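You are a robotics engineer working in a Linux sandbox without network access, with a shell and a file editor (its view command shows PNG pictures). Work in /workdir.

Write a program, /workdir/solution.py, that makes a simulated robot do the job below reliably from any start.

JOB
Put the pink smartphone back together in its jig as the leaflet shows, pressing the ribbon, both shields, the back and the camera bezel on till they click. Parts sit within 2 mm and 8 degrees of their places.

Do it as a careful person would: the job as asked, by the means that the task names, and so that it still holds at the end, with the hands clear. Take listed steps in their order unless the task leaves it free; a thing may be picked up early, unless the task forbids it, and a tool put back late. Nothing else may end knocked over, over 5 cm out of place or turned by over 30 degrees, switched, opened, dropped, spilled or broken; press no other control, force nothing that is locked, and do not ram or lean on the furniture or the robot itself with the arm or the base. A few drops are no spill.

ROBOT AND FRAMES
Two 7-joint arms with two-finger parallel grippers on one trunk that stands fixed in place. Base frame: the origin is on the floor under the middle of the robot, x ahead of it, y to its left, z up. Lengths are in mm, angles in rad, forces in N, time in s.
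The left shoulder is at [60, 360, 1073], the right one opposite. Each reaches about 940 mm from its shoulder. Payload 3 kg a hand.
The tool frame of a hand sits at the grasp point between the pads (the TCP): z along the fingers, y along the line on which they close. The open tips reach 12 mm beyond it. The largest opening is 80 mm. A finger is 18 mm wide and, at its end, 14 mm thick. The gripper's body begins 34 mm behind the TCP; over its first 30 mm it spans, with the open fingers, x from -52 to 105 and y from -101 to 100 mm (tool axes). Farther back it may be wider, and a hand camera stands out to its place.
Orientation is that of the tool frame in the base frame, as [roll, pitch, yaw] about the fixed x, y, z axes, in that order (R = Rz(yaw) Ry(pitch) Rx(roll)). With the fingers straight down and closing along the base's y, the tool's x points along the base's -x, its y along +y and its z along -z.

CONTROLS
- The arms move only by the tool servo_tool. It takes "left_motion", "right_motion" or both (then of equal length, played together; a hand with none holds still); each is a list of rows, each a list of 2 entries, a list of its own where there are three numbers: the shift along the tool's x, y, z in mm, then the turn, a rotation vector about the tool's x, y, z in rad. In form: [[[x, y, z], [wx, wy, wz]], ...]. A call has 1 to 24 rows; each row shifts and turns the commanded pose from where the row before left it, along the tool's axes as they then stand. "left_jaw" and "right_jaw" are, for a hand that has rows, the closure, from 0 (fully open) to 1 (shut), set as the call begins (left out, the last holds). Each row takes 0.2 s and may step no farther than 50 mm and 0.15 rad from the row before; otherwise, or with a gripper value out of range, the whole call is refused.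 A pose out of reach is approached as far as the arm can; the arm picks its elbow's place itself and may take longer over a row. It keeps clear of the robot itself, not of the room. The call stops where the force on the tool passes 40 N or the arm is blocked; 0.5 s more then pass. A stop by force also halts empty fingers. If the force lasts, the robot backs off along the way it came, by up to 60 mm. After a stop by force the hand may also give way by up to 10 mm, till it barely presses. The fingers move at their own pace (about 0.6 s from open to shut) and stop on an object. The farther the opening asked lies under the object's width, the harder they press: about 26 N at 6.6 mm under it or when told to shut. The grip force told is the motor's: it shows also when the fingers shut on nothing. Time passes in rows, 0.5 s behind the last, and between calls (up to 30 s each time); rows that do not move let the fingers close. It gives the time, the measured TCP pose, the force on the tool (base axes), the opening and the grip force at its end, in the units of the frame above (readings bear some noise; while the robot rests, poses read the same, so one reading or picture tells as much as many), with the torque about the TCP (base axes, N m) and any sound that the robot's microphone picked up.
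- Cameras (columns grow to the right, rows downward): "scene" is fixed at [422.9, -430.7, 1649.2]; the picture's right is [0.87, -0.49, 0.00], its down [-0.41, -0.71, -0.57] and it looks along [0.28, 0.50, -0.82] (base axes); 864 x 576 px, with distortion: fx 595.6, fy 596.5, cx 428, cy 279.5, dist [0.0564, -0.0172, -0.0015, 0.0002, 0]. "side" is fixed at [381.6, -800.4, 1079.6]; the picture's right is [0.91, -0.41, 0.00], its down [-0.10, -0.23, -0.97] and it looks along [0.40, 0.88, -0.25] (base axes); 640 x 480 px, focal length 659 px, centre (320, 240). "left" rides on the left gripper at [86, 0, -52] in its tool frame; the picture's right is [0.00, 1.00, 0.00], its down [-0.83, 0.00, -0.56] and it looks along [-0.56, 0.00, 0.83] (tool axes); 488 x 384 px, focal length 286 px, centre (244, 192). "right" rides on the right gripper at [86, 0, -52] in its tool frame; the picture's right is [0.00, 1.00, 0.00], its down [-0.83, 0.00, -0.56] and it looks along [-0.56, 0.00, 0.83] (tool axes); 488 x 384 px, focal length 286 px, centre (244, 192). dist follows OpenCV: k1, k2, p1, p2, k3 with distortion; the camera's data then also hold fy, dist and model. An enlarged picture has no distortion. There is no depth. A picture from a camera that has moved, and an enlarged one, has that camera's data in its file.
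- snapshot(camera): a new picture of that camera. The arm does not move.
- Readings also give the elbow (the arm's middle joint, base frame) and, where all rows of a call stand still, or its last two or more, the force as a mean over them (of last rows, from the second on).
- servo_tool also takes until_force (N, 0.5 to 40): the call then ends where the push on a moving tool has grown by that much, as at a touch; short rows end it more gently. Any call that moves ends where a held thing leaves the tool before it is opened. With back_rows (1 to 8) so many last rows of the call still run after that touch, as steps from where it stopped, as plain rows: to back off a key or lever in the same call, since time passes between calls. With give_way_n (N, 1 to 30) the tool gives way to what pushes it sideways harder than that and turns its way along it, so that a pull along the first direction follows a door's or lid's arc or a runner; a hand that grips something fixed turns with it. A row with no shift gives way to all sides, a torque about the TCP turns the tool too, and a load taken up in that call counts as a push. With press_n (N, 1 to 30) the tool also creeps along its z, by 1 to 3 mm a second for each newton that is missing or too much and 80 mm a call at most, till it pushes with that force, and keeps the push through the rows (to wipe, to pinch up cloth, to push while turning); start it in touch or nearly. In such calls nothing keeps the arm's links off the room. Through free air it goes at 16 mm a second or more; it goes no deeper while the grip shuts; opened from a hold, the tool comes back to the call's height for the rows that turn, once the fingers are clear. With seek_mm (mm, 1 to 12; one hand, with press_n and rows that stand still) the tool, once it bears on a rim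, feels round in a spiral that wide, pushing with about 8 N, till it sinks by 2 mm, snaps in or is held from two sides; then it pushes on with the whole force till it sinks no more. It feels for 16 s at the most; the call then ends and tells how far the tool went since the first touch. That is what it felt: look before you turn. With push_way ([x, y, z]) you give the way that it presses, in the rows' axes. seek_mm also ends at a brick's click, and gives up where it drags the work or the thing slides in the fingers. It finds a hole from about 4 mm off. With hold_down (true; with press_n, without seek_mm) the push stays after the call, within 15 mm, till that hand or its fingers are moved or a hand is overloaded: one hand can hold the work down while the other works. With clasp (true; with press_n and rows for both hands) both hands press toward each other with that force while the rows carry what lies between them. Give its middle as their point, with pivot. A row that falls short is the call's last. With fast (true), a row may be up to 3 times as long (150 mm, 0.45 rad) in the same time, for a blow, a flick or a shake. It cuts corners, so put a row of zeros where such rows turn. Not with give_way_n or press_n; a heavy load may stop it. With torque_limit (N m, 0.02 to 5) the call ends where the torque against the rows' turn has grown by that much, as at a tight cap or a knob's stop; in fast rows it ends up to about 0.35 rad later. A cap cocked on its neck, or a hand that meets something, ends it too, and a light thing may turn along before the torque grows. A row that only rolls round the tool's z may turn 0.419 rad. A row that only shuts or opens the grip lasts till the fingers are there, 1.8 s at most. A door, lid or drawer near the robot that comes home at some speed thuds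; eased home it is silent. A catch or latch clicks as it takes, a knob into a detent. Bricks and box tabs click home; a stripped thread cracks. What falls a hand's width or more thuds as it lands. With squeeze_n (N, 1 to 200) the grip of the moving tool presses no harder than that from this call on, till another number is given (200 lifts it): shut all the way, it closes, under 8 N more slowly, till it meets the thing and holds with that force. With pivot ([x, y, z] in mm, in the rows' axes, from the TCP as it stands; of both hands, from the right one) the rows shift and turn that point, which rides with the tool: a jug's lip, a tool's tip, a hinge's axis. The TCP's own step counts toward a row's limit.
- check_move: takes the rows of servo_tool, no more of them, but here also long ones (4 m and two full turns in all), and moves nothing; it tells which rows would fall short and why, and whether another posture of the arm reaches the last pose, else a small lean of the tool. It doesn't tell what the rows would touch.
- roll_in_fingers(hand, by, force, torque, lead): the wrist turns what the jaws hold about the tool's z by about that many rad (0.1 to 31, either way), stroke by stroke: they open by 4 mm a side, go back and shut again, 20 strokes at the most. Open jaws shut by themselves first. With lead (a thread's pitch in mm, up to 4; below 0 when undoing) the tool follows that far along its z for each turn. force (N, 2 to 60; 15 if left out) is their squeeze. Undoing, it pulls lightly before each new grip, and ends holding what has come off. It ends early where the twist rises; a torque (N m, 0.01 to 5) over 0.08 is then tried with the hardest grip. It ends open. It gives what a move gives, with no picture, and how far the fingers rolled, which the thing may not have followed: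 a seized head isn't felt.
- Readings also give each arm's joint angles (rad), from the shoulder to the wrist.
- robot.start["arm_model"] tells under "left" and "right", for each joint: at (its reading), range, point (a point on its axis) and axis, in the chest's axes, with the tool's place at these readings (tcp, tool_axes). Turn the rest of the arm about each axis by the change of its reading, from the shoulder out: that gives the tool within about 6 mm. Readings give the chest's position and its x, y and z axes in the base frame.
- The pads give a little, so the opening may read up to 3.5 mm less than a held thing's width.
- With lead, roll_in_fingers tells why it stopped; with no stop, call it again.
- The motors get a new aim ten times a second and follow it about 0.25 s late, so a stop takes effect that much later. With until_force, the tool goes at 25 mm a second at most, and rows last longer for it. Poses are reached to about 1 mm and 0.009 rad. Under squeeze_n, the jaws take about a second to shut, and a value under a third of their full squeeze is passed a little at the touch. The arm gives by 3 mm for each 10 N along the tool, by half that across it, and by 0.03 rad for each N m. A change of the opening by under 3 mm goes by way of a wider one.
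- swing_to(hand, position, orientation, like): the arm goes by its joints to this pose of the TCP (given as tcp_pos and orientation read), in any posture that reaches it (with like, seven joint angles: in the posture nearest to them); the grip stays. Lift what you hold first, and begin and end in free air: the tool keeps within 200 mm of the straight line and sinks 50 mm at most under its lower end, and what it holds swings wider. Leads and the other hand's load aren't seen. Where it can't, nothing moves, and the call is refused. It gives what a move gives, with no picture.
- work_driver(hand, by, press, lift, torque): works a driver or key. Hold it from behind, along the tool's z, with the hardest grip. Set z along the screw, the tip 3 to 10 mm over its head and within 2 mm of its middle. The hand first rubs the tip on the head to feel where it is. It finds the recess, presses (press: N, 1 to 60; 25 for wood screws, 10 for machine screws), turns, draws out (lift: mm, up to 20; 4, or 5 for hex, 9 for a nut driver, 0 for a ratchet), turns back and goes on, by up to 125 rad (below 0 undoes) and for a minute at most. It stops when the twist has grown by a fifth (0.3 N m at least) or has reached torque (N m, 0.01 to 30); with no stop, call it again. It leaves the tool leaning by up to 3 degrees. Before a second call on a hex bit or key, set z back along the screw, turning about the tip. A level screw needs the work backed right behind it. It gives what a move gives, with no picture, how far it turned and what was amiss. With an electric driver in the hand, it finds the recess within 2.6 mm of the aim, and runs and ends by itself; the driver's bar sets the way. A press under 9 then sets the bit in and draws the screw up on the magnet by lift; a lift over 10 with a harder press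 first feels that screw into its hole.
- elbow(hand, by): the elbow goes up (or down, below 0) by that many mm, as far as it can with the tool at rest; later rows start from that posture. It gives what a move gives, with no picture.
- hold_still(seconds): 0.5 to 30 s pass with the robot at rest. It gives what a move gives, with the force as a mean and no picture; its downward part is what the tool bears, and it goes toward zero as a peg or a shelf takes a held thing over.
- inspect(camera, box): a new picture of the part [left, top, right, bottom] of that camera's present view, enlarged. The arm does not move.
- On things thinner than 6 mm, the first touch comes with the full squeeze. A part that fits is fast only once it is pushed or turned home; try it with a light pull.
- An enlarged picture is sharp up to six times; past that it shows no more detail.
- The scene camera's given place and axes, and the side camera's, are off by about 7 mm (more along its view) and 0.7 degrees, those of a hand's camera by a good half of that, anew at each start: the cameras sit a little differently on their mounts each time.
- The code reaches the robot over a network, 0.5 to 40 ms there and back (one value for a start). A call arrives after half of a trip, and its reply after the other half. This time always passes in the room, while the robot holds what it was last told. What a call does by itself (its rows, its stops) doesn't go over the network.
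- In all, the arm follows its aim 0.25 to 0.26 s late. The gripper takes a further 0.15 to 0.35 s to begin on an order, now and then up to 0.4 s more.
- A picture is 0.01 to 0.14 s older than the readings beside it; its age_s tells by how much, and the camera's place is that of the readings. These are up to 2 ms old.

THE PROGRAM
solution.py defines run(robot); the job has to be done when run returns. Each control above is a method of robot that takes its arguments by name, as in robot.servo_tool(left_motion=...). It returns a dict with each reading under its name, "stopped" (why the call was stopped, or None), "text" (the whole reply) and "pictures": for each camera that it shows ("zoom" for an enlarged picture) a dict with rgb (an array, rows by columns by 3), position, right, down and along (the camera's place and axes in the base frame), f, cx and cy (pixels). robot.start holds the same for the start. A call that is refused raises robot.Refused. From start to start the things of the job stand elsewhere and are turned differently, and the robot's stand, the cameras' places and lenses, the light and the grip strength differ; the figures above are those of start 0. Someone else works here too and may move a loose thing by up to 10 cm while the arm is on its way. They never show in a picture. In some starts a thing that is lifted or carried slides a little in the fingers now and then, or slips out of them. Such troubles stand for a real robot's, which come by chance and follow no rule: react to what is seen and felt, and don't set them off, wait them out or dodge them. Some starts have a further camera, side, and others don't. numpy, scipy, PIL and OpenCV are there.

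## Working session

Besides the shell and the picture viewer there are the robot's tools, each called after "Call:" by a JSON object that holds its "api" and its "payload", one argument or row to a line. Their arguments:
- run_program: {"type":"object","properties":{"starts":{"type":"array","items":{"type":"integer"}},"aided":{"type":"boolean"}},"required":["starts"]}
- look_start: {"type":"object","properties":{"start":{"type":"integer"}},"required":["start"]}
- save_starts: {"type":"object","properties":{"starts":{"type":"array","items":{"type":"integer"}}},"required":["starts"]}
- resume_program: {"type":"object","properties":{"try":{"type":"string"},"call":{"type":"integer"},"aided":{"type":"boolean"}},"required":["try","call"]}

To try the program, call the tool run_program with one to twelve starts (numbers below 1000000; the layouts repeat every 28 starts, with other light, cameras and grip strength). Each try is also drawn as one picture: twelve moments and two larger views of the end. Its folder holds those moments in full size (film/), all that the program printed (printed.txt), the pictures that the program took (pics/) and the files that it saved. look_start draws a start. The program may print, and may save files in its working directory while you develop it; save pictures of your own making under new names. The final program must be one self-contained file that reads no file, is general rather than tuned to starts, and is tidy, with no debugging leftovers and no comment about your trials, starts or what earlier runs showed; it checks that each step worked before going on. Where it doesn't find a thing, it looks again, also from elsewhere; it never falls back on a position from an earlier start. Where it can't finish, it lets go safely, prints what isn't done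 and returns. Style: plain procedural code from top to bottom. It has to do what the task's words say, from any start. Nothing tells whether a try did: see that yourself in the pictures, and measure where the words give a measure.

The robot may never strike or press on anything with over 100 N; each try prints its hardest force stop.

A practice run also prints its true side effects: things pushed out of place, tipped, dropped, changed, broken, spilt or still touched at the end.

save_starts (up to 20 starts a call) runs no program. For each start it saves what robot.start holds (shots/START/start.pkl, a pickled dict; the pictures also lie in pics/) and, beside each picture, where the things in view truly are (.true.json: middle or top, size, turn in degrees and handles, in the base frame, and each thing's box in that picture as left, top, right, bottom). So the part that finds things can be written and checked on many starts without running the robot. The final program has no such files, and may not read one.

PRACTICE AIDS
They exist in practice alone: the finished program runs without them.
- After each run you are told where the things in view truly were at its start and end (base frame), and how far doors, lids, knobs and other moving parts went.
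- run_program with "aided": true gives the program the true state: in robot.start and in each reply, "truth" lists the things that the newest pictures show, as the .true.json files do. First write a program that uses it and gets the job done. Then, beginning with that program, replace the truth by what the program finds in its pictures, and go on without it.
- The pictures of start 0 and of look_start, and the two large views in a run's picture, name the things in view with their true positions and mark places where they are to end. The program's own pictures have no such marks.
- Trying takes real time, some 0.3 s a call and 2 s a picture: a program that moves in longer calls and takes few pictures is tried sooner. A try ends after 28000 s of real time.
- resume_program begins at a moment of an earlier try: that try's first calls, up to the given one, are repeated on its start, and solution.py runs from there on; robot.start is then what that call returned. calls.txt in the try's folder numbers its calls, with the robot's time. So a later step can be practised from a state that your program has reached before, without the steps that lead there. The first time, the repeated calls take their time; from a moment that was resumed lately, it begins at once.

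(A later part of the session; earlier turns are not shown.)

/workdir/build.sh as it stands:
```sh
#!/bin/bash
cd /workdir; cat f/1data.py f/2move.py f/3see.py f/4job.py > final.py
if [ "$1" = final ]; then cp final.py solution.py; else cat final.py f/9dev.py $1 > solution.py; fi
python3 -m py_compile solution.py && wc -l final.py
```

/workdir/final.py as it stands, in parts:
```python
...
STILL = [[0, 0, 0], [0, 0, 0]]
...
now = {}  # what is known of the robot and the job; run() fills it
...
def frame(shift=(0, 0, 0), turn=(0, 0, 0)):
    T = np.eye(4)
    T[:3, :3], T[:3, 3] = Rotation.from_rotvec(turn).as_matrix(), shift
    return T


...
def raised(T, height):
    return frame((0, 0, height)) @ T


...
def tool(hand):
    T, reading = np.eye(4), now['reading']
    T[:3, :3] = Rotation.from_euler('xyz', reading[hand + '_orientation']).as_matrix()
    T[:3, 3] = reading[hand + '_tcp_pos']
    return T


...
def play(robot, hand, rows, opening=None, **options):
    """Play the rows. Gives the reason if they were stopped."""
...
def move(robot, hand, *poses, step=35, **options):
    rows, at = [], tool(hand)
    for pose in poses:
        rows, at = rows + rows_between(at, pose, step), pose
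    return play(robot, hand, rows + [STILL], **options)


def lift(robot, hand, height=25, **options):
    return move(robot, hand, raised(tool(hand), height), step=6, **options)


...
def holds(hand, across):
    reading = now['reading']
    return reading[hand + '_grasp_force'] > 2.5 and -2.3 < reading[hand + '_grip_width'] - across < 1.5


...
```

View /workdir/v/a.png

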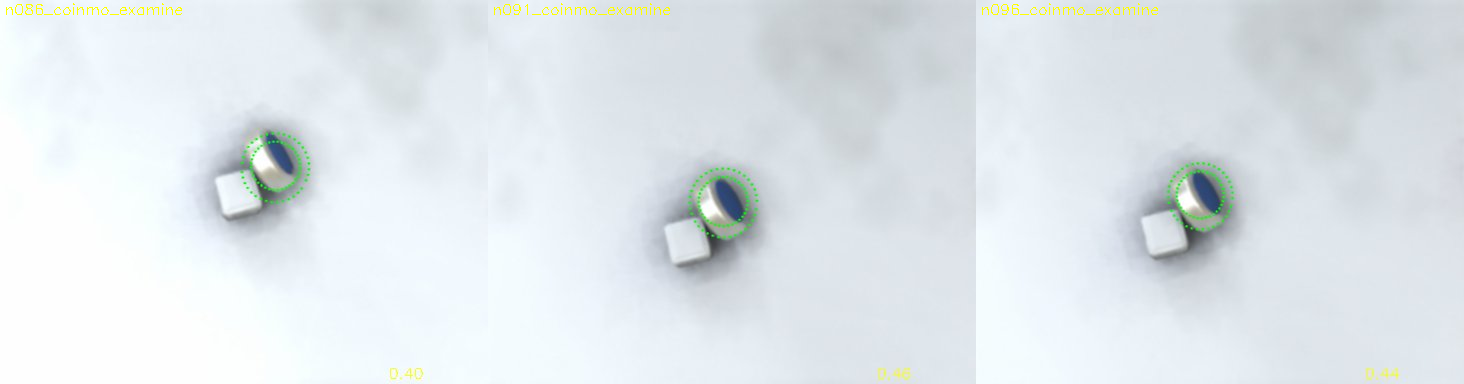

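```bash
cd /workdir && cat > f/xc.py <<'EOF'
def run(robot):
    now.update(reading=robot.start, snaps=0, pops=0); h = 'left'
    gf = lambda: '%.1f/%.1f' % (now['reading'][h + '_grip_width'], now['reading'][h + '_grasp_force'])
    out = [gf()]
    for k in range(3): play(robot, h, [STILL]); out.append(gf())
    for k in range(8): r = move(robot, h, raised(tool(h), 2.5)); out.append(gf() + (r or '')[:30])
    print(*out)
EOF
./build.sh f/xc.py
```

```text
1019 final.py
```

Call:
{"api": "resume_program", "payload": {
  "try": "054_start92",
  "call": 270
}}

```text
start 92: the program ran to its end; ended at 374 s after 11 calls; force stops 0; side effects: pr jig was pushed out of place; pr motor is still touched; picture: runs/056_start92/film.png
truly, at the start (base frame, mm): blue logic board middle [830.0, 302.0, 754.0], turned -76.0 degrees; green socket board middle [845.0, 240.0, 754.0], turned -76.0 degrees; loudspeaker module middle [858.0, 188.0, 755.0], turned -76.0 degrees; large silver camera middle [768.0, 293.0, 756.0], turned -76.0 degrees; gold wide camera middle [782.0, 237.0, 756.0], turned -76.0 degrees; small black camera middle [796.0, 180.0, 755.0], turned -76.0 degrees; red earpiece middle [714.0, 280.0, 755.0], turned -76.0 degrees; coin motor middle [728.0, 223.0, 755.0], turned -76.0 degrees; silver flat battery middle [854.0, -236.0, 755.0], turned -82.0 degrees; orange ribbon strip middle [850.0, -313.0, 753.0], turned -82.0 degrees; steel upper shield middle [761.0, -249.0, 755.0], turned -82.0 degrees; black lower shield middle [728.0, -318.0, 755.0], turned -82.0 degrees; pink back shell middle [828.0, -401.0, 756.0], turned -82.0 degrees; camera bezel middle [742.0, 167.0, 754.0], turned -76.0 degrees; teal sorting board middle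 [807.0, -321.0, 748.0], turned -82.0 degrees; pink phone chassis middle [765.0, -20.0, 757.0], turned -90.0 degrees
truly, at the end (base frame, mm): blue logic board middle [677.0, -28.0, 758.0], turned -91.0 degrees; green socket board middle [584.0, -17.0, 758.0], turned -91.0 degrees; loudspeaker module middle [584.0, -39.0, 759.0], turned -90.0 degrees; large silver camera middle [697.0, 1.0, 760.0], turned -91.0 degrees; gold wide camera middle [682.0, 1.0, 760.0], turned -90.0 degrees; coin motor middle [727.0, 224.0, 774.0], turned -76.0 degrees; silver flat battery middle [854.0, -236.0, 755.0], turned -82.0 degrees; orange ribbon strip middle [850.0, -313.0, 753.0], turned -82.0 degrees; steel upper shield middle [761.0, -249.0, 755.0], turned -82.0 degrees; black lower shield middle [728.0, -318.0, 755.0], turned -82.0 degrees; pink back shell middle [828.0, -401.0, 756.0], turned -82.0 degrees; camera bezel middle [742.0, 167.0, 754.0], turned -76.0 degrees; white sorting board middle [782.0, 237.0, 746.0], turned -76.0 degrees; pink phone chassis middle [640.0, -19.0, 757.0], turned -90.0 degrees; aluminium phone jig middle [640.0, -19.0, 749.0], turned -90.0 degrees; smartphone leaflet middle [1069.0, -1.0, 873.0], turned -93.0 degrees
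9.7/3.9 9.7/3.5 9.7/4.1 9.7/3.9 9.7/3.9 9.7/3.7 9.7/4.6 9.7/4.3 9.7/3.7 9.7/4.1 9.7/4.0 9.7/4.2
```

```bash
cd /workdir && cat > f/xc.py <<'EOF'
def run(robot):
    now.update(reading=robot.start, snaps=0, pops=0); h = 'left'
    gf = lambda: '%.1f/%.1f' % (now['reading'][h + '_grip_width'], now['reading'][h + '_grasp_force'])
    out = [gf()]; P = tool(h)
    play(robot, h, [STILL] * 3); out.append(gf())
    for k in range(6):
        r = lift(robot, h, 22); out.append('up ' + gf() + (r or '')[:30])
        if not holds(h, 10): break
        move(robot, h, raised(P, .2), step=6); out.append(gf())
    print(*out)
EOF
./build.sh f/xc.py
```

```text
1019 final.py
```

Call:
{"api": "resume_program", "payload": {
  "try": "054_start92",
  "call": 270
}}

```text
start 92: the program ran to its end; ended at 384 s after 13 calls; force stops 0; side effects: pr jig was pushed out of place; pr motor is still touched; picture: runs/057_start92/film.png
truly, at the start (base frame, mm): blue logic board middle [830.0, 302.0, 754.0], turned -76.0 degrees; green socket board middle [845.0, 240.0, 754.0], turned -76.0 degrees; loudspeaker module middle [858.0, 188.0, 755.0], turned -76.0 degrees; large silver camera middle [768.0, 293.0, 756.0], turned -76.0 degrees; gold wide camera middle [782.0, 237.0, 756.0], turned -76.0 degrees; small black camera middle [796.0, 180.0, 755.0], turned -76.0 degrees; red earpiece middle [714.0, 280.0, 755.0], turned -76.0 degrees; coin motor middle [728.0, 223.0, 755.0], turned -76.0 degrees; silver flat battery middle [854.0, -236.0, 755.0], turned -82.0 degrees; orange ribbon strip middle [850.0, -313.0, 753.0], turned -82.0 degrees; steel upper shield middle [761.0, -249.0, 755.0], turned -82.0 degrees; black lower shield middle [728.0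, -318.0, 755.0], turned -82.0 degrees; pink back shell middle [828.0, -401.0, 756.0], turned -82.0 degrees; camera bezel middle [742.0, 167.0, 754.0], turned -76.0 degrees; teal sorting board middle [807.0, -321.0, 748.0], turned -82.0 degrees; pink phone chassis middle [765.0, -20.0, 757.0], turned -90.0 degrees
truly, at the end (base frame, mm): blue logic board middle [677.0, -28.0, 758.0], turned -91.0 degrees; green socket board middle [584.0, -17.0, 758.0], turned -91.0 degrees; loudspeaker module middle [584.0, -39.0, 759.0], turned -90.0 degrees; large silver camera middle [697.0, 1.0, 760.0], turned -91.0 degrees; gold wide camera middle [682.0, 1.0, 760.0], turned -90.0 degrees; coin motor middle [728.0, 224.0, 756.0], turned -76.0 degrees; silver flat battery middle [854.0, -236.0, 755.0], turned -82.0 degrees; orange ribbon strip middle [850.0, -313.0, 753.0], turned -82.0 degrees; steel upper shield middle [761.0, -249.0, 755.0], turned -82.0 degrees; black lower shield middle [728.0, -318.0, 755.0], turned -82.0 degrees; pink back shell middle [828.0, -401.0, 756.0], turned -82.0 degrees; camera bezel middle [742.0, 167.0, 754.0], turned -76.0 degrees; white sorting board middle [782.0, 237.0, 746.0], turned -76.0 degrees; pink phone chassis middle [640.0, -19.0, 757.0], turned -90.0 degrees; aluminium phone jig middle [640.0, -19.0, 749.0], turned -90.0 degrees; smartphone leaflet middle [1069.0, -1.0, 873.0], turned -93.0 degrees
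9.7/3.9 9.7/3.5 up 9.7/4.1 9.7/3.9 up 9.7/3.9 9.7/3.7 up 9.7/4.6 9.7/4.3 up 9.7/3.7 9.7/4.1 up 9.7/4.0 9.7/4.2 up 9.7/3.8 9.7/4.3
```

```bash
cd /workdir && cat > f/xc.py <<'EOF'
def run(robot):
    now.update(reading=robot.start, snaps=0, pops=0); h = 'left'; rng = np.random.default_rng(1)
    gf = lambda: '%.1f/%.0f' % (now['reading'][h + '_grip_width'], now['reading'][h + '_grasp_force'])
    out = []; P = tool(h)
    for k in range(60):
        play(robot, h, [STILL] * 4, opening=24)
        Q = frame((0, rng.uniform(-.4, .4), rng.uniform(-.3, .5))) @ P
        move(robot, h, raised(Q, 3), Q, step=3); Q = tool(h); t = now['reading']['time_s']
        r0 = play(robot, h, [STILL] * 9, opening=6.5, squeeze_n=6); s = gf() + '(%.1f)' % (now['reading']['time_s'] - t) + '!' * bool(r0)
        if not holds(h, 10): play(robot, h, [STILL] * 9, opening=6.5, squeeze_n=6); s += '+' + gf()
        r = lift(robot, h, 22); out.append(s + '>' + gf() + (r or '')[:30])
        if not holds(h, 10): break
        move(robot, h, raised(Q, 2), step=6); move(robot, h, raised(Q, .1), step=2)
    print(len(out), *out)
EOF
./build.sh f/xc.py
```

```text
1019 final.py
```

Call:
{"api": "resume_program", "payload": {
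  "try": "054_start92",
  "call": 270
}}

```text
start 92: the program ran to its end; ended at 468 s after 58 calls; force stops 0; side effects: pr jig was pushed out of place; picture: runs/058_start92/film.png
truly, at the start (base frame, mm): blue logic board middle [830.0, 302.0, 754.0], turned -76.0 degrees; green socket board middle [845.0, 240.0, 754.0], turned -76.0 degrees; loudspeaker module middle [858.0, 188.0, 755.0], turned -76.0 degrees; large silver camera middle [768.0, 293.0, 756.0], turned -76.0 degrees; gold wide camera middle [782.0, 237.0, 756.0], turned -76.0 degrees; small black camera middle [796.0, 180.0, 755.0], turned -76.0 degrees; red earpiece middle [714.0, 280.0, 755.0], turned -76.0 degrees; coin motor middle [728.0, 223.0, 755.0], turned -76.0 degrees; silver flat battery middle [854.0, -236.0, 755.0], turned -82.0 degrees; orange ribbon strip middle [850.0, -313.0, 753.0], turned -82.0 degrees; steel upper shield middle [761.0, -249.0, 755.0], turned -82.0 degrees; black lower shield middle [728.0, -318.0, 755.0], turned -82.0 degrees; pink back shell middle [828.0, -401.0, 756.0], turned -82.0 degrees; camera bezel middle [742.0, 167.0, 754.0], turned -76.0 degrees; teal sorting board middle [807.0, -321.0, 748.0], turned -82.0 degrees; pink phone chassis middle [765.0, -20.0, 757.0], turned -90.0 degrees
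truly, at the end (base frame, mm): blue logic board middle [677.0, -28.0, 758.0], turned -91.0 degrees; green socket board middle [584.0, -17.0, 758.0], turned -91.0 degrees; loudspeaker module middle [584.0, -39.0, 759.0], turned -90.0 degrees; large silver camera middle [697.0, 1.0, 760.0], turned -91.0 degrees; gold wide camera middle [682.0, 1.0, 760.0], turned -90.0 degrees; coin motor middle [727.0, 224.0, 755.0], turned -84.0 degrees; silver flat battery middle [854.0, -236.0, 755.0], turned -82.0 degrees; orange ribbon strip middle [850.0, -313.0, 753.0], turned -82.0 degrees; steel upper shield middle [761.0, -249.0, 755.0], turned -82.0 degrees; black lower shield middle [728.0, -318.0, 755.0], turned -82.0 degrees; pink back shell middle [828.0, -401.0, 756.0], turned -82.0 degrees; camera bezel middle [742.0, 167.0, 754.0], turned -76.0 degrees; white sorting board middle [782.0, 237.0, 746.0], turned -76.0 degrees; pink phone chassis middle [640.0, -19.0, 757.0], turned -90.0 degrees; aluminium phone jig middle [640.0, -19.0, 749.0], turned -90.0 degrees; smartphone leaflet middle [1069.0, -1.0, 873.0], turned -93.0 degrees
10 8.9/14(3.5)>8.9/14 9.4/5(3.5)>9.4/4 8.8/15(3.7)>8.8/15 9.4/4(3.3)>9.4/4 8.9/15(3.7)>8.9/15 9.5/4(3.3)>9.5/4 8.9/15(3.8)>8.9/14 9.4/4(3.4)>9.4/5 8.9/14(3.8)>8.9/15 9.5/4(3.3)>8.1/0
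```

```bash
cd /workdir && cat build.sh && wc -l f/*.py && cat f/1data.py f/2move.py
```

```text
#!/bin/bash
cd /workdir; cat f/1data.py f/2move.py f/3see.py f/4job.py > final.py
if [ "$1" = final ]; then cp final.py solution.py; else cat final.py f/9dev.py $1 > solution.py; fi
python3 -m py_compile solution.py && wc -l final.py
   64 f/1data.py
  154 f/2move.py
  241 f/3see.py
  560 f/4job.py
  100 f/9dev.py
    5 f/r14.py
    5 f/r16.py
   20 f/x1.py
   21 f/x2.py
   27 f/x3.py
   22 f/x4.py
   20 f/xa.py
   22 f/xb.py
   14 f/xc.py
 1275 total
import cv2
import numpy as np
from numpy.linalg import inv, norm
from scipy.optimize import least_squares
from scipy.spatial.transform import Rotation

# ---------------------------------------------------------------- the kit
# A thing's frame has its origin in the middle of its underside (the chassis: of its deck), x towards
# the phone's top and z up.
# Each part, in the leaflet's order: length, width, height, its place in the chassis' frame, the
# height of the fingertips over its underside, and in how many turns it looks the same.
PARTS = {'logic board': (30, 40, 2.3, (37.5, -8, -2), -.4, 1),
         'gold camera': (10, 10, 5.2, (42, 21, -2), 1.3, 4),
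         'silver camera': (12, 12, 5.2, (57, 21, -2), 1.3, 4),
         'earpiece': (7, 14, 3.2, (60.5, -1, -2), .6, 2),
         'black camera': (8, 8, 3.9, (60, -20, -2), .6, 4),
         'socket board': (16, 26, 2.3, (-56, 2, -2), -.4, 1),
         'loudspeaker': (17, 14, 3.7, (-55.5, -20.5, -2), .8, 2),
         'coin motor': (10, 10, 3.4, (-56, 23, -2), -.2, 360),
         'battery': (62, 56, 3.6, (-12, 0, -2), .6, 1),
         'ribbon': (85, 10, .6, (-12.5, 0, 2.3), -1, 2),
         'lower shield': (20, 60, 3, (-56, 0, 0), .2, 1),
         'upper shield': (45, 44, 3, (43.4, -8, 0), .2, 1),
         'back': (138, 66, 5, (0, 0, 0), .5, 1),
         'bezel': (31, 17, 2.7, (49.9, 21.1, 3.8), .3, 2)}
CLICKING = ('ribbon', 'lower shield', 'upper shield', 'back', 'bezel')
TABLE, POSTS, DECK = 740, 13, 19  # the table's height; over it the boards' posts and the chassis' deck

# Outlines from above: x, y, length, width (0: a circle), z of the foot, z of the top, contrast,
# corner radius, colour. Contrast is 1 where the inside is darker, -1 where it is lighter, -2 where
# it is less pink, 0 where it may be either, and None where the edge isn't used for measuring.
BLACK, DARK, STEEL, WHITE, GLASS = (18, 18, 22), (50, 50, 55), (160, 160, 162), (215, 215, 215), (22, 26, 45)
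GOLD, COPPER, RED, PINK, TEAL = (190, 145, 45), (190, 112, 58), (175, 50, 45), (190, 45, 100), (50, 145, 145)
OUTLINES = {
    'chassis': [(0, 0, 138, 66, 0, 0, None, 9, PINK), (0, 0, 135.05, 63.05, 0, .8, -2, 9, (135, 138, 145))] + [
        (*place[:2], length + .6, (width + .6) * (turns < 360), 0, 0, 1, 1.2, (60, 62, 68))
        for length, width, _, place, _, turns in PARTS.values() if place[2] < 0] + [
        (37.5, -7.9, 16, 23.6, -2, -2, -1, 1.5, COPPER), (-11.95, 14.56, 47.6, 9.1, -2, -2, -1, 1.5, WHITE),
        (-11.95, -14.72, 47.6, 9.1, -2, -2, -1, 1.5, WHITE)],
    'logic board': [(0, 0, 30, 40, .3, 1.1, 0, 1.5, (40, 78, 145)), (-11.05, 8, 4.5, 9.5, 2.15, 2.15, -1, .6, WHITE),
                    (-11.05, 8, 1.5, 7.45, 2.3, 2.3, 1, .4, DARK), (5, -8, 15.7, 19.7, 2.15, 2.25, 0, 1, STEEL),
                    (7, 11, 11, 11, 1.55, 1.8, 0, 1, DARK), (-9.6, -10, 6.8, 11.7, 1.95, 1.95, 0, 1, COPPER)],
    'socket board': [(0, 0, 15.9, 25.9, .1, 1.05, 0, 1.2, (50, 135, 80)), (4.5, -2, 4.45, 9.45, 2.15, 2.15, -1, .6, WHITE),
                     (4.5, -2, 1.5, 7.45, 2.3, 2.3, 1, .4, DARK), (-3, 8, 2.7, 3.7, 1.95, 1.95, 0, .7, GOLD),
                     (-4.5, -2, 7, 8.5, 2.3, 2.3, None, 1, STEEL)],
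    'loudspeaker': [(0, 0, 16.8, 13.8, .45, 2.95, 1, 1.5, DARK), (0, 0, 12.95, 9.7, 3.7, 3.7, -1, 1, COPPER)],
    'silver camera': [(0, 0, 11.8, 11.8, .8, 3.7, 0, 1.2, STEEL), (0, 0, 9.47, 0, 4.4, 5.2, 1, 0, DARK),
                      (0, 0, 6.55, 0, 5.15, 5.15, 0, 0, GLASS)],
    'gold camera': [(0, 0, 9.8, 9.8, .8, 3.7, 0, 1.2, GOLD), (0, 0, 7.48, 0, 4.4, 5.2, 1, 0, DARK),
                    (0, 0, 5.16, 0, 5.15, 5.15, 0, 0, GLASS)],
    'black camera': [(0, 0, 7.8, 7.8, .2, 2.5, 1, 1.2, DARK), (0, 0, 3.83, 0, 3.87, 3.87, 0, 0, GLASS)],
    'earpiece': [(0, 0, 6.8, 13.8, .4, 2.5, 0, 1.2, RED), (0, 0, 4.15, 10.5, 3.2, 3.2, 0, .8, (150, 140, 135))],
    'coin motor': [(0, 0, 9.8, 0, .2, 3.1, 0, 0, STEEL), (0, 0, 7.17, 0, 3.35, 3.35, 0, 0, (65, 105, 185))],
    'bezel': [(0, 0, 30, 16, 2.66, 2.66, 1, 4.6, BLACK), (7.3, 0, 9.1, 0, 2.72, 2.72, -1, 0, DARK),
              (-7.3, 0, 9.1, 0, 2.72, 2.72, -1, 0, DARK)],
    'battery': [(0, 0, 62, 56, 3.3, 3.4, 0, 2, (180, 180, 182)), (27.8, 0, 6.4, 56, 3.6, 3.6, None, 0, GOLD),
                (-21.2, -11.55, 8.75, 23.05, 3.62, 3.62, -1, 1, STEEL)],
    'ribbon': [(0, 0, 85, 10, .6, .6, 0, 9, COPPER), (39, 0, 6.9, 9.9, -.4, -.4, 0, 1, STEEL),
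               (-39, 0, 6.9, 9.9, -.4, -.4, 0, 1, STEEL)],
    'upper shield': [(0, 0, 44.9, 44, 2.85, 2.95, 0, 6.5, STEEL), (-7, 0, 22, 34, 3, 3, 1, 1, DARK),
                     (17.05, 7, 3, 12, 3, 3, 0, .6, RED)],
    'lower shield': [(0, 0, 20, 60, 2.7, 3, 0, 6, (40, 42, 46)), (0, -20.5, 12, 10, 3.3, 3.3, -1, 1, STEEL),
                     (-6, 7.7, 3.05, 32, 3.25, 3.25, -1, 1.4, GOLD), (0, 22.2, 10, 3, 3.25, 3.25, None, 0, GOLD)],
    'back': [(0, 0, 138, 66, 4.2, 5, 0, 11, PINK), (49.9, 21.1, 28.2, 14.2, 4.8, 4.8, 0, 3.5, (70, 95, 95))]}
# The hand camera's frame in the tool frame, as built.
MOUNT = np.array([[0, -.8271, -.562, 86.3], [1, 0, 0, 0], [0, -.562, .8271, -51.9], [0, 0, 0, 1]])
STILL = [[0, 0, 0], [0, 0, 0]]
SIDE = {'left': 1, 'right': -1}

# How far a fit may go from its guess: mm along x, y, z and rad about them.
LYING = (5, 5, .08, .001, .001, .2)
LOOSE = (5, 5, 3, .2, .2, .2)
STEADY = (.3, .3, .08, .001, .001, .003)

now = {}  # what is known of the robot and the job; run() fills it


# ---------------------------------------------------------------- frames
def frame(shift=(0, 0, 0), turn=(0, 0, 0)):
    T = np.eye(4)
    T[:3, :3], T[:3, 3] = Rotation.from_rotvec(turn).as_matrix(), shift
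    return T


def level(x, y, z, yaw=0.0):
    return frame((x, y, z), (0, 0, yaw))


def apart(A, B):
    """Shift and rotation vector that lead from frame A to frame B, in A's axes."""
    D = inv(A) @ B
    return np.r_[D[:3, 3], Rotation.from_matrix(D[:3, :3]).as_rotvec()]


def carry(T, points):
    return np.asarray(points, float) @ T[:3, :3].T + T[:3, 3]


def yaw_of(T):
    return np.arctan2(T[1, 0], T[0, 0])


def raised(T, height):
    return frame((0, 0, height)) @ T


def leaning(lean):
    """Tool frame with the fingers down, leaning along +x, and the camera on that side."""
    return frame(turn=(0, -lean, 0)) @ np.diag([1., -1, -1, 1])


def fingertips(lean):
    """The tool frame when the fingers' lowest edge is at the origin."""
    return leaning(lean) @ frame((9, 0, -12))


# ---------------------------------------------------------------- moving
def tool(hand):
    T, reading = np.eye(4), now['reading']
    T[:3, :3] = Rotation.from_euler('xyz', reading[hand + '_orientation']).as_matrix()
    T[:3, 3] = reading[hand + '_tcp_pos']
    return T


def rows_between(A, B, step, turn=.12):
    d = apart(A, B)
    count = max(1, int(np.ceil(max(norm(d[:3]) / step, norm(d[3:]) / turn))))
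    return [[Rotation.from_rotvec(-d[3:] * i / count).apply(d[:3] / count).tolist(), (d[3:] / count).tolist()]
            for i in range(count)]


def note(reply):
    """Keep a reply's readings, and count the catches that it heard take (a snap) and give (a pop)."""
    now['reading'] = reply
    for sound in ('snap', 'pop'):
        now[sound + 's'] += str(reply.get('heard')).count(sound)
    return reply['stopped']


def play(robot, hand, rows, opening=None, **options):
    """Play the rows. Gives the reason if they were stopped."""
    if opening is not None:
        options[hand + '_jaw'] = float(np.clip(1 - opening / 80, 0, 1))
    for i in range(0, len(rows), 24):
        stopped = note(robot.servo_tool(**{hand + '_motion': rows[i:i + 24]}, **options))
        if stopped:
            return stopped


def move(robot, hand, *poses, step=35, **options):
    rows, at = [], tool(hand)
    for pose in poses:
        rows, at = rows + rows_between(at, pose, step), pose
    return play(robot, hand, rows + [STILL], **options)


def lift(robot, hand, height=25, **options):
    return move(robot, hand, raised(tool(hand), height), step=6, **options)


def overhead(T):
    """The tool frame, raised if need be to where the fingers clear all that is on the table."""
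    return raised(T, max(0, TABLE + DECK + 33 - T[2, 3]))


def travel(robot, hand, pose, **options):
    """Go to the pose over the top of things. Gives the reason if the hand didn't get there."""
    for attempt in range(2):
        unwind(robot, hand, anyway=attempt > 0)
        stopped = move(robot, hand, overhead(tool(hand)), overhead(pose), pose, **options)
        if stopped or max(abs(apart(tool(hand), pose)) / (8, 8, 8, .1, .1, .1)) < 1:
            return stopped
    return 'out of reach'


def reachable(robot, hand, *poses):
    unwind(robot, hand)
    rows = [rows_between(A, B, 1e4, 10)[0] for A, B in zip((tool(hand), *poses), poses)]
    return 'every row is in reach' in robot.check_move(**{hand + '_motion': rows})['text']


def settle(robot, hand, goal, held, reach, within):
    """Bring the frame held, fixed in the hand, to the goal, so that points out to reach (x, y) are within so many mm."""
    for attempt in range(25):
        e = apart(tool(hand) @ held, goal)
        miss = max(abs(e[:2]) + abs(e[5]) * np.array(reach[::-1]))
        if miss < within + .008 * attempt and abs(e[2]) < .6 and max(abs(e[3:])) < .012:
            return None
        e[:3] *= np.where(abs(e[:3]) > 1.2, .9, .6)
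        e[3:] *= abs(e[3:]) > .0052
        pose = tool(hand) @ held @ frame(e[:3], e[3:]) @ inv(held)
        # The joints stick on small steps; a hop frees them.
        hop = [raised(pose, 1.5)] if attempt % 2 and within < .5 else []
        stopped = move(robot, hand, *hop, pose, step=2)
        if stopped:
            return stopped


def downward(hand):
    return (-tool(hand)[2, :3]).tolist()


def park(robot, hand):
    """Put the hand high at its own side, wrist turned so that its camera is on the far side."""
    pose = level(480, 340 * SIDE[hand], 1000) @ leaning(.3)
    if tool(hand)[2, 3] < 880:
        move(robot, hand, overhead(tool(hand)), level(*tool(hand)[:2, 3] - (40, 0), 900) @ leaning(.3))
    note(robot.swing_to(hand=hand, position=pose[:3, 3].tolist(), like=[0, -.3, 0, 2.6, 0, .5, -3.14],
                        orientation=Rotation.from_matrix(pose[:3, :3]).as_euler('xyz').tolist()))


def unwind(robot, hand, anyway=False):
    """Return to the usual posture if the wrist has turned over or wound itself up."""
    angles = now['reading'][hand + '_joint angles']
    if anyway or abs(angles[4]) > 2.5 or angles[6] > 1.5:
        park(robot, hand)
```

```bash
cd /workdir && cat f/3see.py
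```

```text
# ---------------------------------------------------------------- pictures
def look_from(robot, hand, point, yaw, lean, distance, ahead=0.0, **options):
    """Put the hand where its camera has the point ahead rad from its axis, away from the fingers."""
    eye = level(0, 0, 0, yaw) @ leaning(lean) @ now['camera'][hand]
    eye[:3, 3] = np.asarray(point) - distance * eye[:3, :3] @ (0, -np.sin(ahead), np.cos(ahead))
    travel(robot, hand, eye @ inv(now['camera'][hand]), **options)


def look_close(robot, hand, point, lean, size, opening):
    """Look at a thing of this size. Near the shoulder the tool leans less, lest the wrist turn over."""
    most = min(lean, max(.2, (np.hypot(point[0] - 60, point[1] - 360 * SIDE[hand]) - 320) / 1000))
    look_from(robot, hand, point, 0, most, 125 + .6 * size, min(lean - most, .25), opening=opening)


def shoot(robot, hand, point, span):
    """A view: an enlarged picture of the hand's camera, about span mm high round the point."""
    d = carry(inv(tool(hand) @ now['camera'][hand]), point)
    half = np.clip(143 * span / d[2], 32, 192) * np.array([488 / 384, 1])
    middle = np.clip([244, 192] + 286 * d[:2] / d[2], half, [488, 384] - half)
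    box = [int(round(v)) for v in (*(middle - half), *(middle + half))]
    picture = robot.inspect(camera=hand, box=box)['pictures']['zoom']
    # The camera's given place is a second reading of the hand. Average the two, less their steady
    # difference, of which one part is fixed in the room and one lies along the camera's view.
    axes = Rotation.from_matrix(np.array([picture[k] for k in ('right', 'down', 'along')]).T)
    pose, second = tool(hand), frame(picture['position'], axes.as_rotvec()) @ inv(MOUNT)
    gap = np.r_[second[:3, 3] - pose[:3, 3], Rotation.from_matrix(second[:3, :3] @ pose[:3, :3].T).as_rotvec()]
    now['gaps'][hand].append(np.c_[np.eye(6), np.r_[picture['along'], 0, 0, 0], gap])
    terms, gaps = np.hsplit(np.vstack(now['gaps'][hand][-30:]), [7])
    d = (gaps - terms @ np.linalg.lstsq(terms, gaps, rcond=None)[0])[-6:, 0] / 2
    pose[:3, :3], pose[:3, 3] = Rotation.from_rotvec(d[3:]).as_matrix() @ pose[:3, :3], pose[:3, 3] + d[:3]
    pad = now['reading'][hand + '_grip_width'] / 2 - .6
    fingers = [(pose @ frame(turn=(0, 0, side)), low, high) for side in (0, np.pi) for low, high in
               (((-9.6, pad, -9), (9.6, pad + 16, 12.3)), ((-13, pad, -60), (13, pad + 26, -8)))]
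    return {'image': cv2.GaussianBlur(picture['rgb'].astype('f4'), (0, 0), .9), 'tool': pose, 'screens': fingers,
            'eye': pose @ now['camera'][hand], 'f': picture['f'], 'c': np.array([picture['cx'], picture['cy']]) - .5}


def project(view, points):
    d = (points - view['eye'][:3, 3]) @ view['eye'][:3, :3]
    return view['c'] + view['f'] * d[..., :2] / np.maximum(d[..., 2:], 1)


def on_plane(view, pixels, z):
    pixels = np.asarray(pixels, float)
    rays = np.concatenate([(pixels - view['c']) / view['f'], np.ones_like(pixels[..., :1])], -1) @ view['eye'][:3, :3].T
    return view['eye'][:3, 3] + rays * (z - view['eye'][2, 3]) / np.minimum(rays[..., 2:], -.3)


def behind(view, boxes):
    """The view with more screens: boxes (frame, low corner, high corner) that hide what is behind them."""
    return dict(view, screens=view['screens'] + list(boxes))


def screened(view, points):
    hidden = np.zeros(len(points), bool)
    for T, low, high in view['screens']:
        eye = carry(inv(T), view['eye'][:3, 3])
        a, b = ((np.array(corner) - eye) / (carry(inv(T), points) - eye + 1e-9) for corner in (low, high))
        enter, leave = np.minimum(a, b).max(1), np.maximum(a, b).min(1)
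        hidden |= (enter < leave) & (enter < 1) & (leave > 0)
    return hidden


# ---------------------------------------------------------------- finding things by their colours
def tones(image):
    r, g, b = np.log(image + 30).transpose(2, 0, 1)
    return np.dstack([(r + g + b) / 3, 1.5 * (r - g), (r + g) / 2 - b]).astype('f4')


def painted(outlines, scale, ground):
    """The thing as seen from above, at scale pixels a mm, on the ground's colour."""
    length, width = outlines[0][2:4]
    counts = [round((side + 6) * scale) for side in (length, width or length)]
    x, y = np.meshgrid(*[(np.arange(4 * n) - 2 * n + .5) / 4 / scale for n in counts])
    image = np.full((*x.shape, 3), ground, 'f4')
    for u, v, length, width, _, _, _, corner, colour in outlines:
        corner = min(corner / 2, length / 4, width / 4) if width else length / 2
        dx, dy = abs(x - u) - length / 2 + corner, abs(y - v) - (width or length) / 2 + corner
        image[np.hypot(np.maximum(dx, 0), np.maximum(dy, 0)) <= corner + 1e-6] = colour
    return cv2.GaussianBlur(tones(cv2.resize(image, counts, interpolation=cv2.INTER_AREA)), (0, 0), .7)


def likeness(image, pattern):
    """The pattern's correlation with the image at each offset; faint likenesses count for less."""
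    pattern = pattern - pattern.mean((0, 1))
    power, (rows, columns) = (pattern ** 2).sum(), pattern.shape[:2]
    product = sum(cv2.matchTemplate(a, b, cv2.TM_CCORR) for a, b in zip(cv2.split(image), cv2.split(pattern)))
    mean, square = (cv2.blur(a, (columns, rows), anchor=(0, 0))[:len(product), :product.shape[1]] for a in (image, image ** 2))
    spread = np.maximum((square - mean ** 2) @ np.ones(3, 'f4'), 1e-4) * rows * columns
    return product / np.sqrt(spread * power) * np.clip(product / power / .4, 0, 1)


def spot(view, outlines, z, turns, fine=1.0, mat=None):
    """The best few (score, level pose) for a thing with its origin at height z, best first."""
    size, top = max(outlines[0][2:4]), outlines[0][5]
    scale = fine * 4.5 / size ** .45
    rows, columns = view['image'].shape[:2]
    ground = np.median(view['image'][::4, ::4], (0, 1))
    glinting = [(*outline[:-1], WHITE if outline[-1] == GLASS else outline[-1]) for outline in outlines]
    patterns = [painted(looks, scale, mat or ground) for looks in [outlines] + [glinting] * (glinting != outlines)]
    image = cv2.GaussianBlur(view['image'], (0, 0), .5 * view['f'] / (view['eye'][2, 3] - z) / scale)
    grid = np.dstack(np.meshgrid(np.arange(2, columns, 4), np.arange(2, rows, 4)))
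    hidden = screened(view, on_plane(view, grid, z + top).reshape(-1, 3)).reshape(grid.shape[:2])
    image[cv2.resize(hidden.astype('u1'), (columns, rows), interpolation=cv2.INTER_NEAREST) > 0] = ground
    image, plain = tones(image), tones(ground[None, None])[0, 0].tolist()
    corners = on_plane(view, [(0, 0), (columns, 0), (0, rows), (columns, rows)], z + top)
    found, count, sides = [], int(np.ceil(np.pi * size * scale / 2 / turns)), np.array(patterns[0].shape[1::-1])
    for yaw in np.arange(count) * 2 * np.pi / turns / count:
        T = level(0, 0, z + top, yaw)
        reach = carry(inv(T), corners)[:, :2]
        T = T @ frame((*reach.min(0), 0))
        square = np.array([(0, 0), (1, 0), (0, 1), (1, 1)]) * np.maximum((np.ptp(reach, axis=0) * scale).astype(int), sides)
        pixels = project(view, carry(T, np.c_[square / scale, np.zeros(4)]))
        warp = cv2.getPerspectiveTransform(pixels.astype('f4'), square.astype('f4'))
        upright = cv2.warpPerspective(image, warp, square[3].tolist(), borderValue=plain)
        scores = np.max([likeness(upright, pattern) for pattern in patterns], 0)
        for _ in range(3):
            _, score, _, where = cv2.minMaxLoc(scores)
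            found.append((score, T @ frame((*(where + (sides - 1) / 2) / scale, -top))))
            cv2.circle(scores, where, int(size * scale / 2) + 2, 0, -1)
    return distinct(found, size / 2)


def distinct(found, distance):
    kept = []
    for score, T in sorted(found, key=lambda pair: -pair[0]):
        if score > .3 and all(norm(T[:2, 3] - other[:2, 3]) > distance for _, other in kept):
            kept.append((score, T))
    return kept[:5]


# ---------------------------------------------------------------- measuring things by their edges
def contour(view, outlines, T):
    """Points along the outlines as the view sees them: own coordinates, pixels, normals, contrast."""
    found = []
    for x, y, length, width, foot, top, contrast, corner, _ in outlines:
        if contrast is None:
            continue
        if width == 0:
            for a in np.arange(36) * np.pi / 18:
                found.append((x + length / 2 * np.cos(a), y + length / 2 * np.sin(a), foot, top, np.cos(a), np.sin(a), contrast))
            continue
        for nx, ny, side in ((1, 0, width), (-1, 0, width), (0, 1, length), (0, -1, length)):
            run = side - 2 * corner
            for t in np.linspace(-run / 2, run / 2, int(2.5 * np.sqrt(run)) + 1) if run > 0 else ():
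                found.append((x + nx * length / 2 + t * ny, y + ny * width / 2 + t * nx, foot, top, nx, ny, contrast))
    found = np.array(found)
    facing = ((carry(inv(T), view['eye'][:3, 3])[:2] - found[:, :2]) * found[:, 4:6]).sum(1) > 0
    points = np.c_[found[:, :2], np.where(facing, found[:, 2], found[:, 3])]
    pixels = project(view, carry(T, points))
    along = project(view, carry(T, points + .1 * np.c_[-found[:, 5], found[:, 4], 0 * facing])) - pixels
    normals = along[:, ::-1] * [-1, 1] / (norm(along, axis=1, keepdims=True) + 1e-9)
    seen = ((pixels > 6) & (pixels < np.array(view['image'].shape[1::-1]) - 7)).all(1) & ~screened(view, carry(T, points))
    return points[seen], pixels[seen], normals[seen], found[seen, 6]


def steps(change, contrast):
    """How much a change of colour, from inside to outside, is of the kind that the contrast names."""
    lighter, greener = change.sum(-1) / np.sqrt(3), (change[..., 1] - change[..., 0]) / np.sqrt(2)
    return np.where(contrast == 0, norm(change, axis=-1), np.sign(contrast) * np.where(abs(contrast) == 1, lighter, greener))


def edges(view, pixels, normals, contrast, reach):
    """The strongest edge across each contour point: its offset in pixels and its strength."""
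    s = np.arange(-reach - 1.5, reach + 1.6, .5)
    line, across = pixels[:, None] + s[:, None] * normals[:, None], (normals[:, ::-1] * [1, -1])[:, None]
    profile = sum(cv2.remap(view['image'], (line + k * across).astype('f4'), None, cv2.INTER_LINEAR,
                            borderMode=cv2.BORDER_REPLICATE) for k in range(-2, 3)) / 5
    g = steps(profile[:, 4:] - profile[:, :-4], contrast[:, None]) / 2
    a, b, c = g[:, :-2], g[:, 1:-1], g[:, 2:]
    peaks = np.where((b >= a) & (b >= c), b, 0)
    i, k = np.arange(len(g)), np.argmax(peaks * (1 - .5 * (s[3:-3] / reach) ** 2), 1)
    fine = .25 * (a - c)[i, k] / np.minimum((a - 2 * b + c)[i, k], -1e-6)
    return s[3:-3][k] + np.clip(fine, -.5, .5), peaks[i, k]


def search(view, outlines, T, shift, turn):
    """The pose within shift mm and turn rad of T, at its height, at which the outlines best lie on edges."""
    scale = view['f'] / norm(view['eye'][:3, 3] - T[:3, 3])
    gy, gx = np.gradient(cv2.GaussianBlur(view['image'], (0, 0), 1.3)[::2, ::2], axis=(0, 1))
    reach, maps = int(shift * scale / 2) + 1, {}
    for k in range(16):
        c, s = np.cos(k * np.pi / 8), np.sin(k * np.pi / 8)
        sideways = norm(gy * c - gx * s, axis=2)
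        for contrast in {abs(outline[6] or 0) for outline in outlines}:
            strength = np.maximum(steps(gx * c + gy * s, np.array(contrast)) - sideways, 0)
            maps[contrast, k] = np.pad(strength / (strength + 12), reach + 1).astype('f4')
    count = int(np.ceil(turn * min(np.hypot(*outlines[0][2:4]) / 2 * scale, 250) / 3))
    best = (0, T)
    for angle in np.linspace(-turn, turn, 2 * count + 1):
        turned = T @ level(0, 0, 0, angle)
        _, pixels, normals, contrast = contour(view, outlines, turned)
        normals = normals * np.where(contrast < 0, -1, 1)[:, None]
        ways = np.round(np.arctan2(normals[:, 1], normals[:, 0]) * 8 / np.pi).astype(int) % 16
        total = np.zeros((2 * reach + 1, 2 * reach + 1), 'f4')
        for (u, v), k, c in zip(np.round(pixels / 2).astype(int) + 1, ways, contrast):
            total += maps[abs(c), k][v:v + 2 * reach + 1, u:u + 2 * reach + 1]
        _, score, _, where = cv2.minMaxLoc(total / max(len(pixels), 12))
        if score > best[0]:
            ends = on_plane(view, [pixels.mean(0), pixels.mean(0) + 2 * (np.array(where) - reach)], T[2, 3])
            best = (score, frame(ends[1] - ends[0]) @ turned)
    return best[1]


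def refine(views, outlines, T, spread, reaches=(6, 4, 2.5, 2)):
    """Fit the pose to the edges in the views, kept near T by spread. Also gives the share of edges that fit."""
    spread, d, share = np.array(spread, float), np.zeros(6), 0.0
    for reach in reaches:
        found = []
        for view in views:
            points, pixels, normals, contrast = contour(view, outlines, T @ frame(d[:3], d[3:]))
            if len(points) >= 12:
                slopes = [((project(view, carry(T @ frame(e[:3], e[3:]), points)) - pixels) * normals).sum(1) * 1e4
                          for e in d + np.eye(6) / 1e4]
                found.append(np.array([*edges(view, pixels, normals, contrast, reach), *slopes]))
        if not found:
            return T, 0.0
        found = np.hstack(found)
        offset, strength, J, change = found[0], found[1], found[2:].T, np.zeros(6)
        for _ in range(6):
            w = np.clip((strength - 1.5) / 6, 0, 1) / (1 + ((offset - J @ change) / (reach / 4)) ** 2) / 1.5 ** 2
            change = np.linalg.solve(J.T @ (J * w[:, None]) + np.diag(spread ** -2), J.T @ (w * offset) - d / spread ** 2)
        d, share = d + change, np.mean((abs(offset - J @ change) < 1.2) & (strength > 3))
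    return T @ frame(d[:3], d[3:]), share


def crossing(views, poses):
    """The first pose, moved to where the views' lines of sight to their poses meet."""
    rays = [T[:3, 3] - view['eye'][:3, 3] for view, T in zip(views, poses)]
    across = [np.eye(3) - np.outer(ray, ray) / (ray @ ray) for ray in rays]
    shift = np.linalg.solve(sum(across) + 1e-3 * np.eye(3), sum(A @ (T - poses[0])[:3, 3] for A, T in zip(across, poses)))
    return frame(shift) @ poses[0]


def measure(views, outlines, guess, shift, turn):
    """A thing's whole pose from two views, and the share of its edges that fit."""
    poses = [search(view, outlines, guess, shift, turn) for view in views]
    fits = [refine(views, outlines, T, LOOSE, (8, 6, 4, 2.5, 2)) for T in (guess, poses[0], crossing(views, poses))]
    return max(fits, key=lambda fit: fit[1])
```

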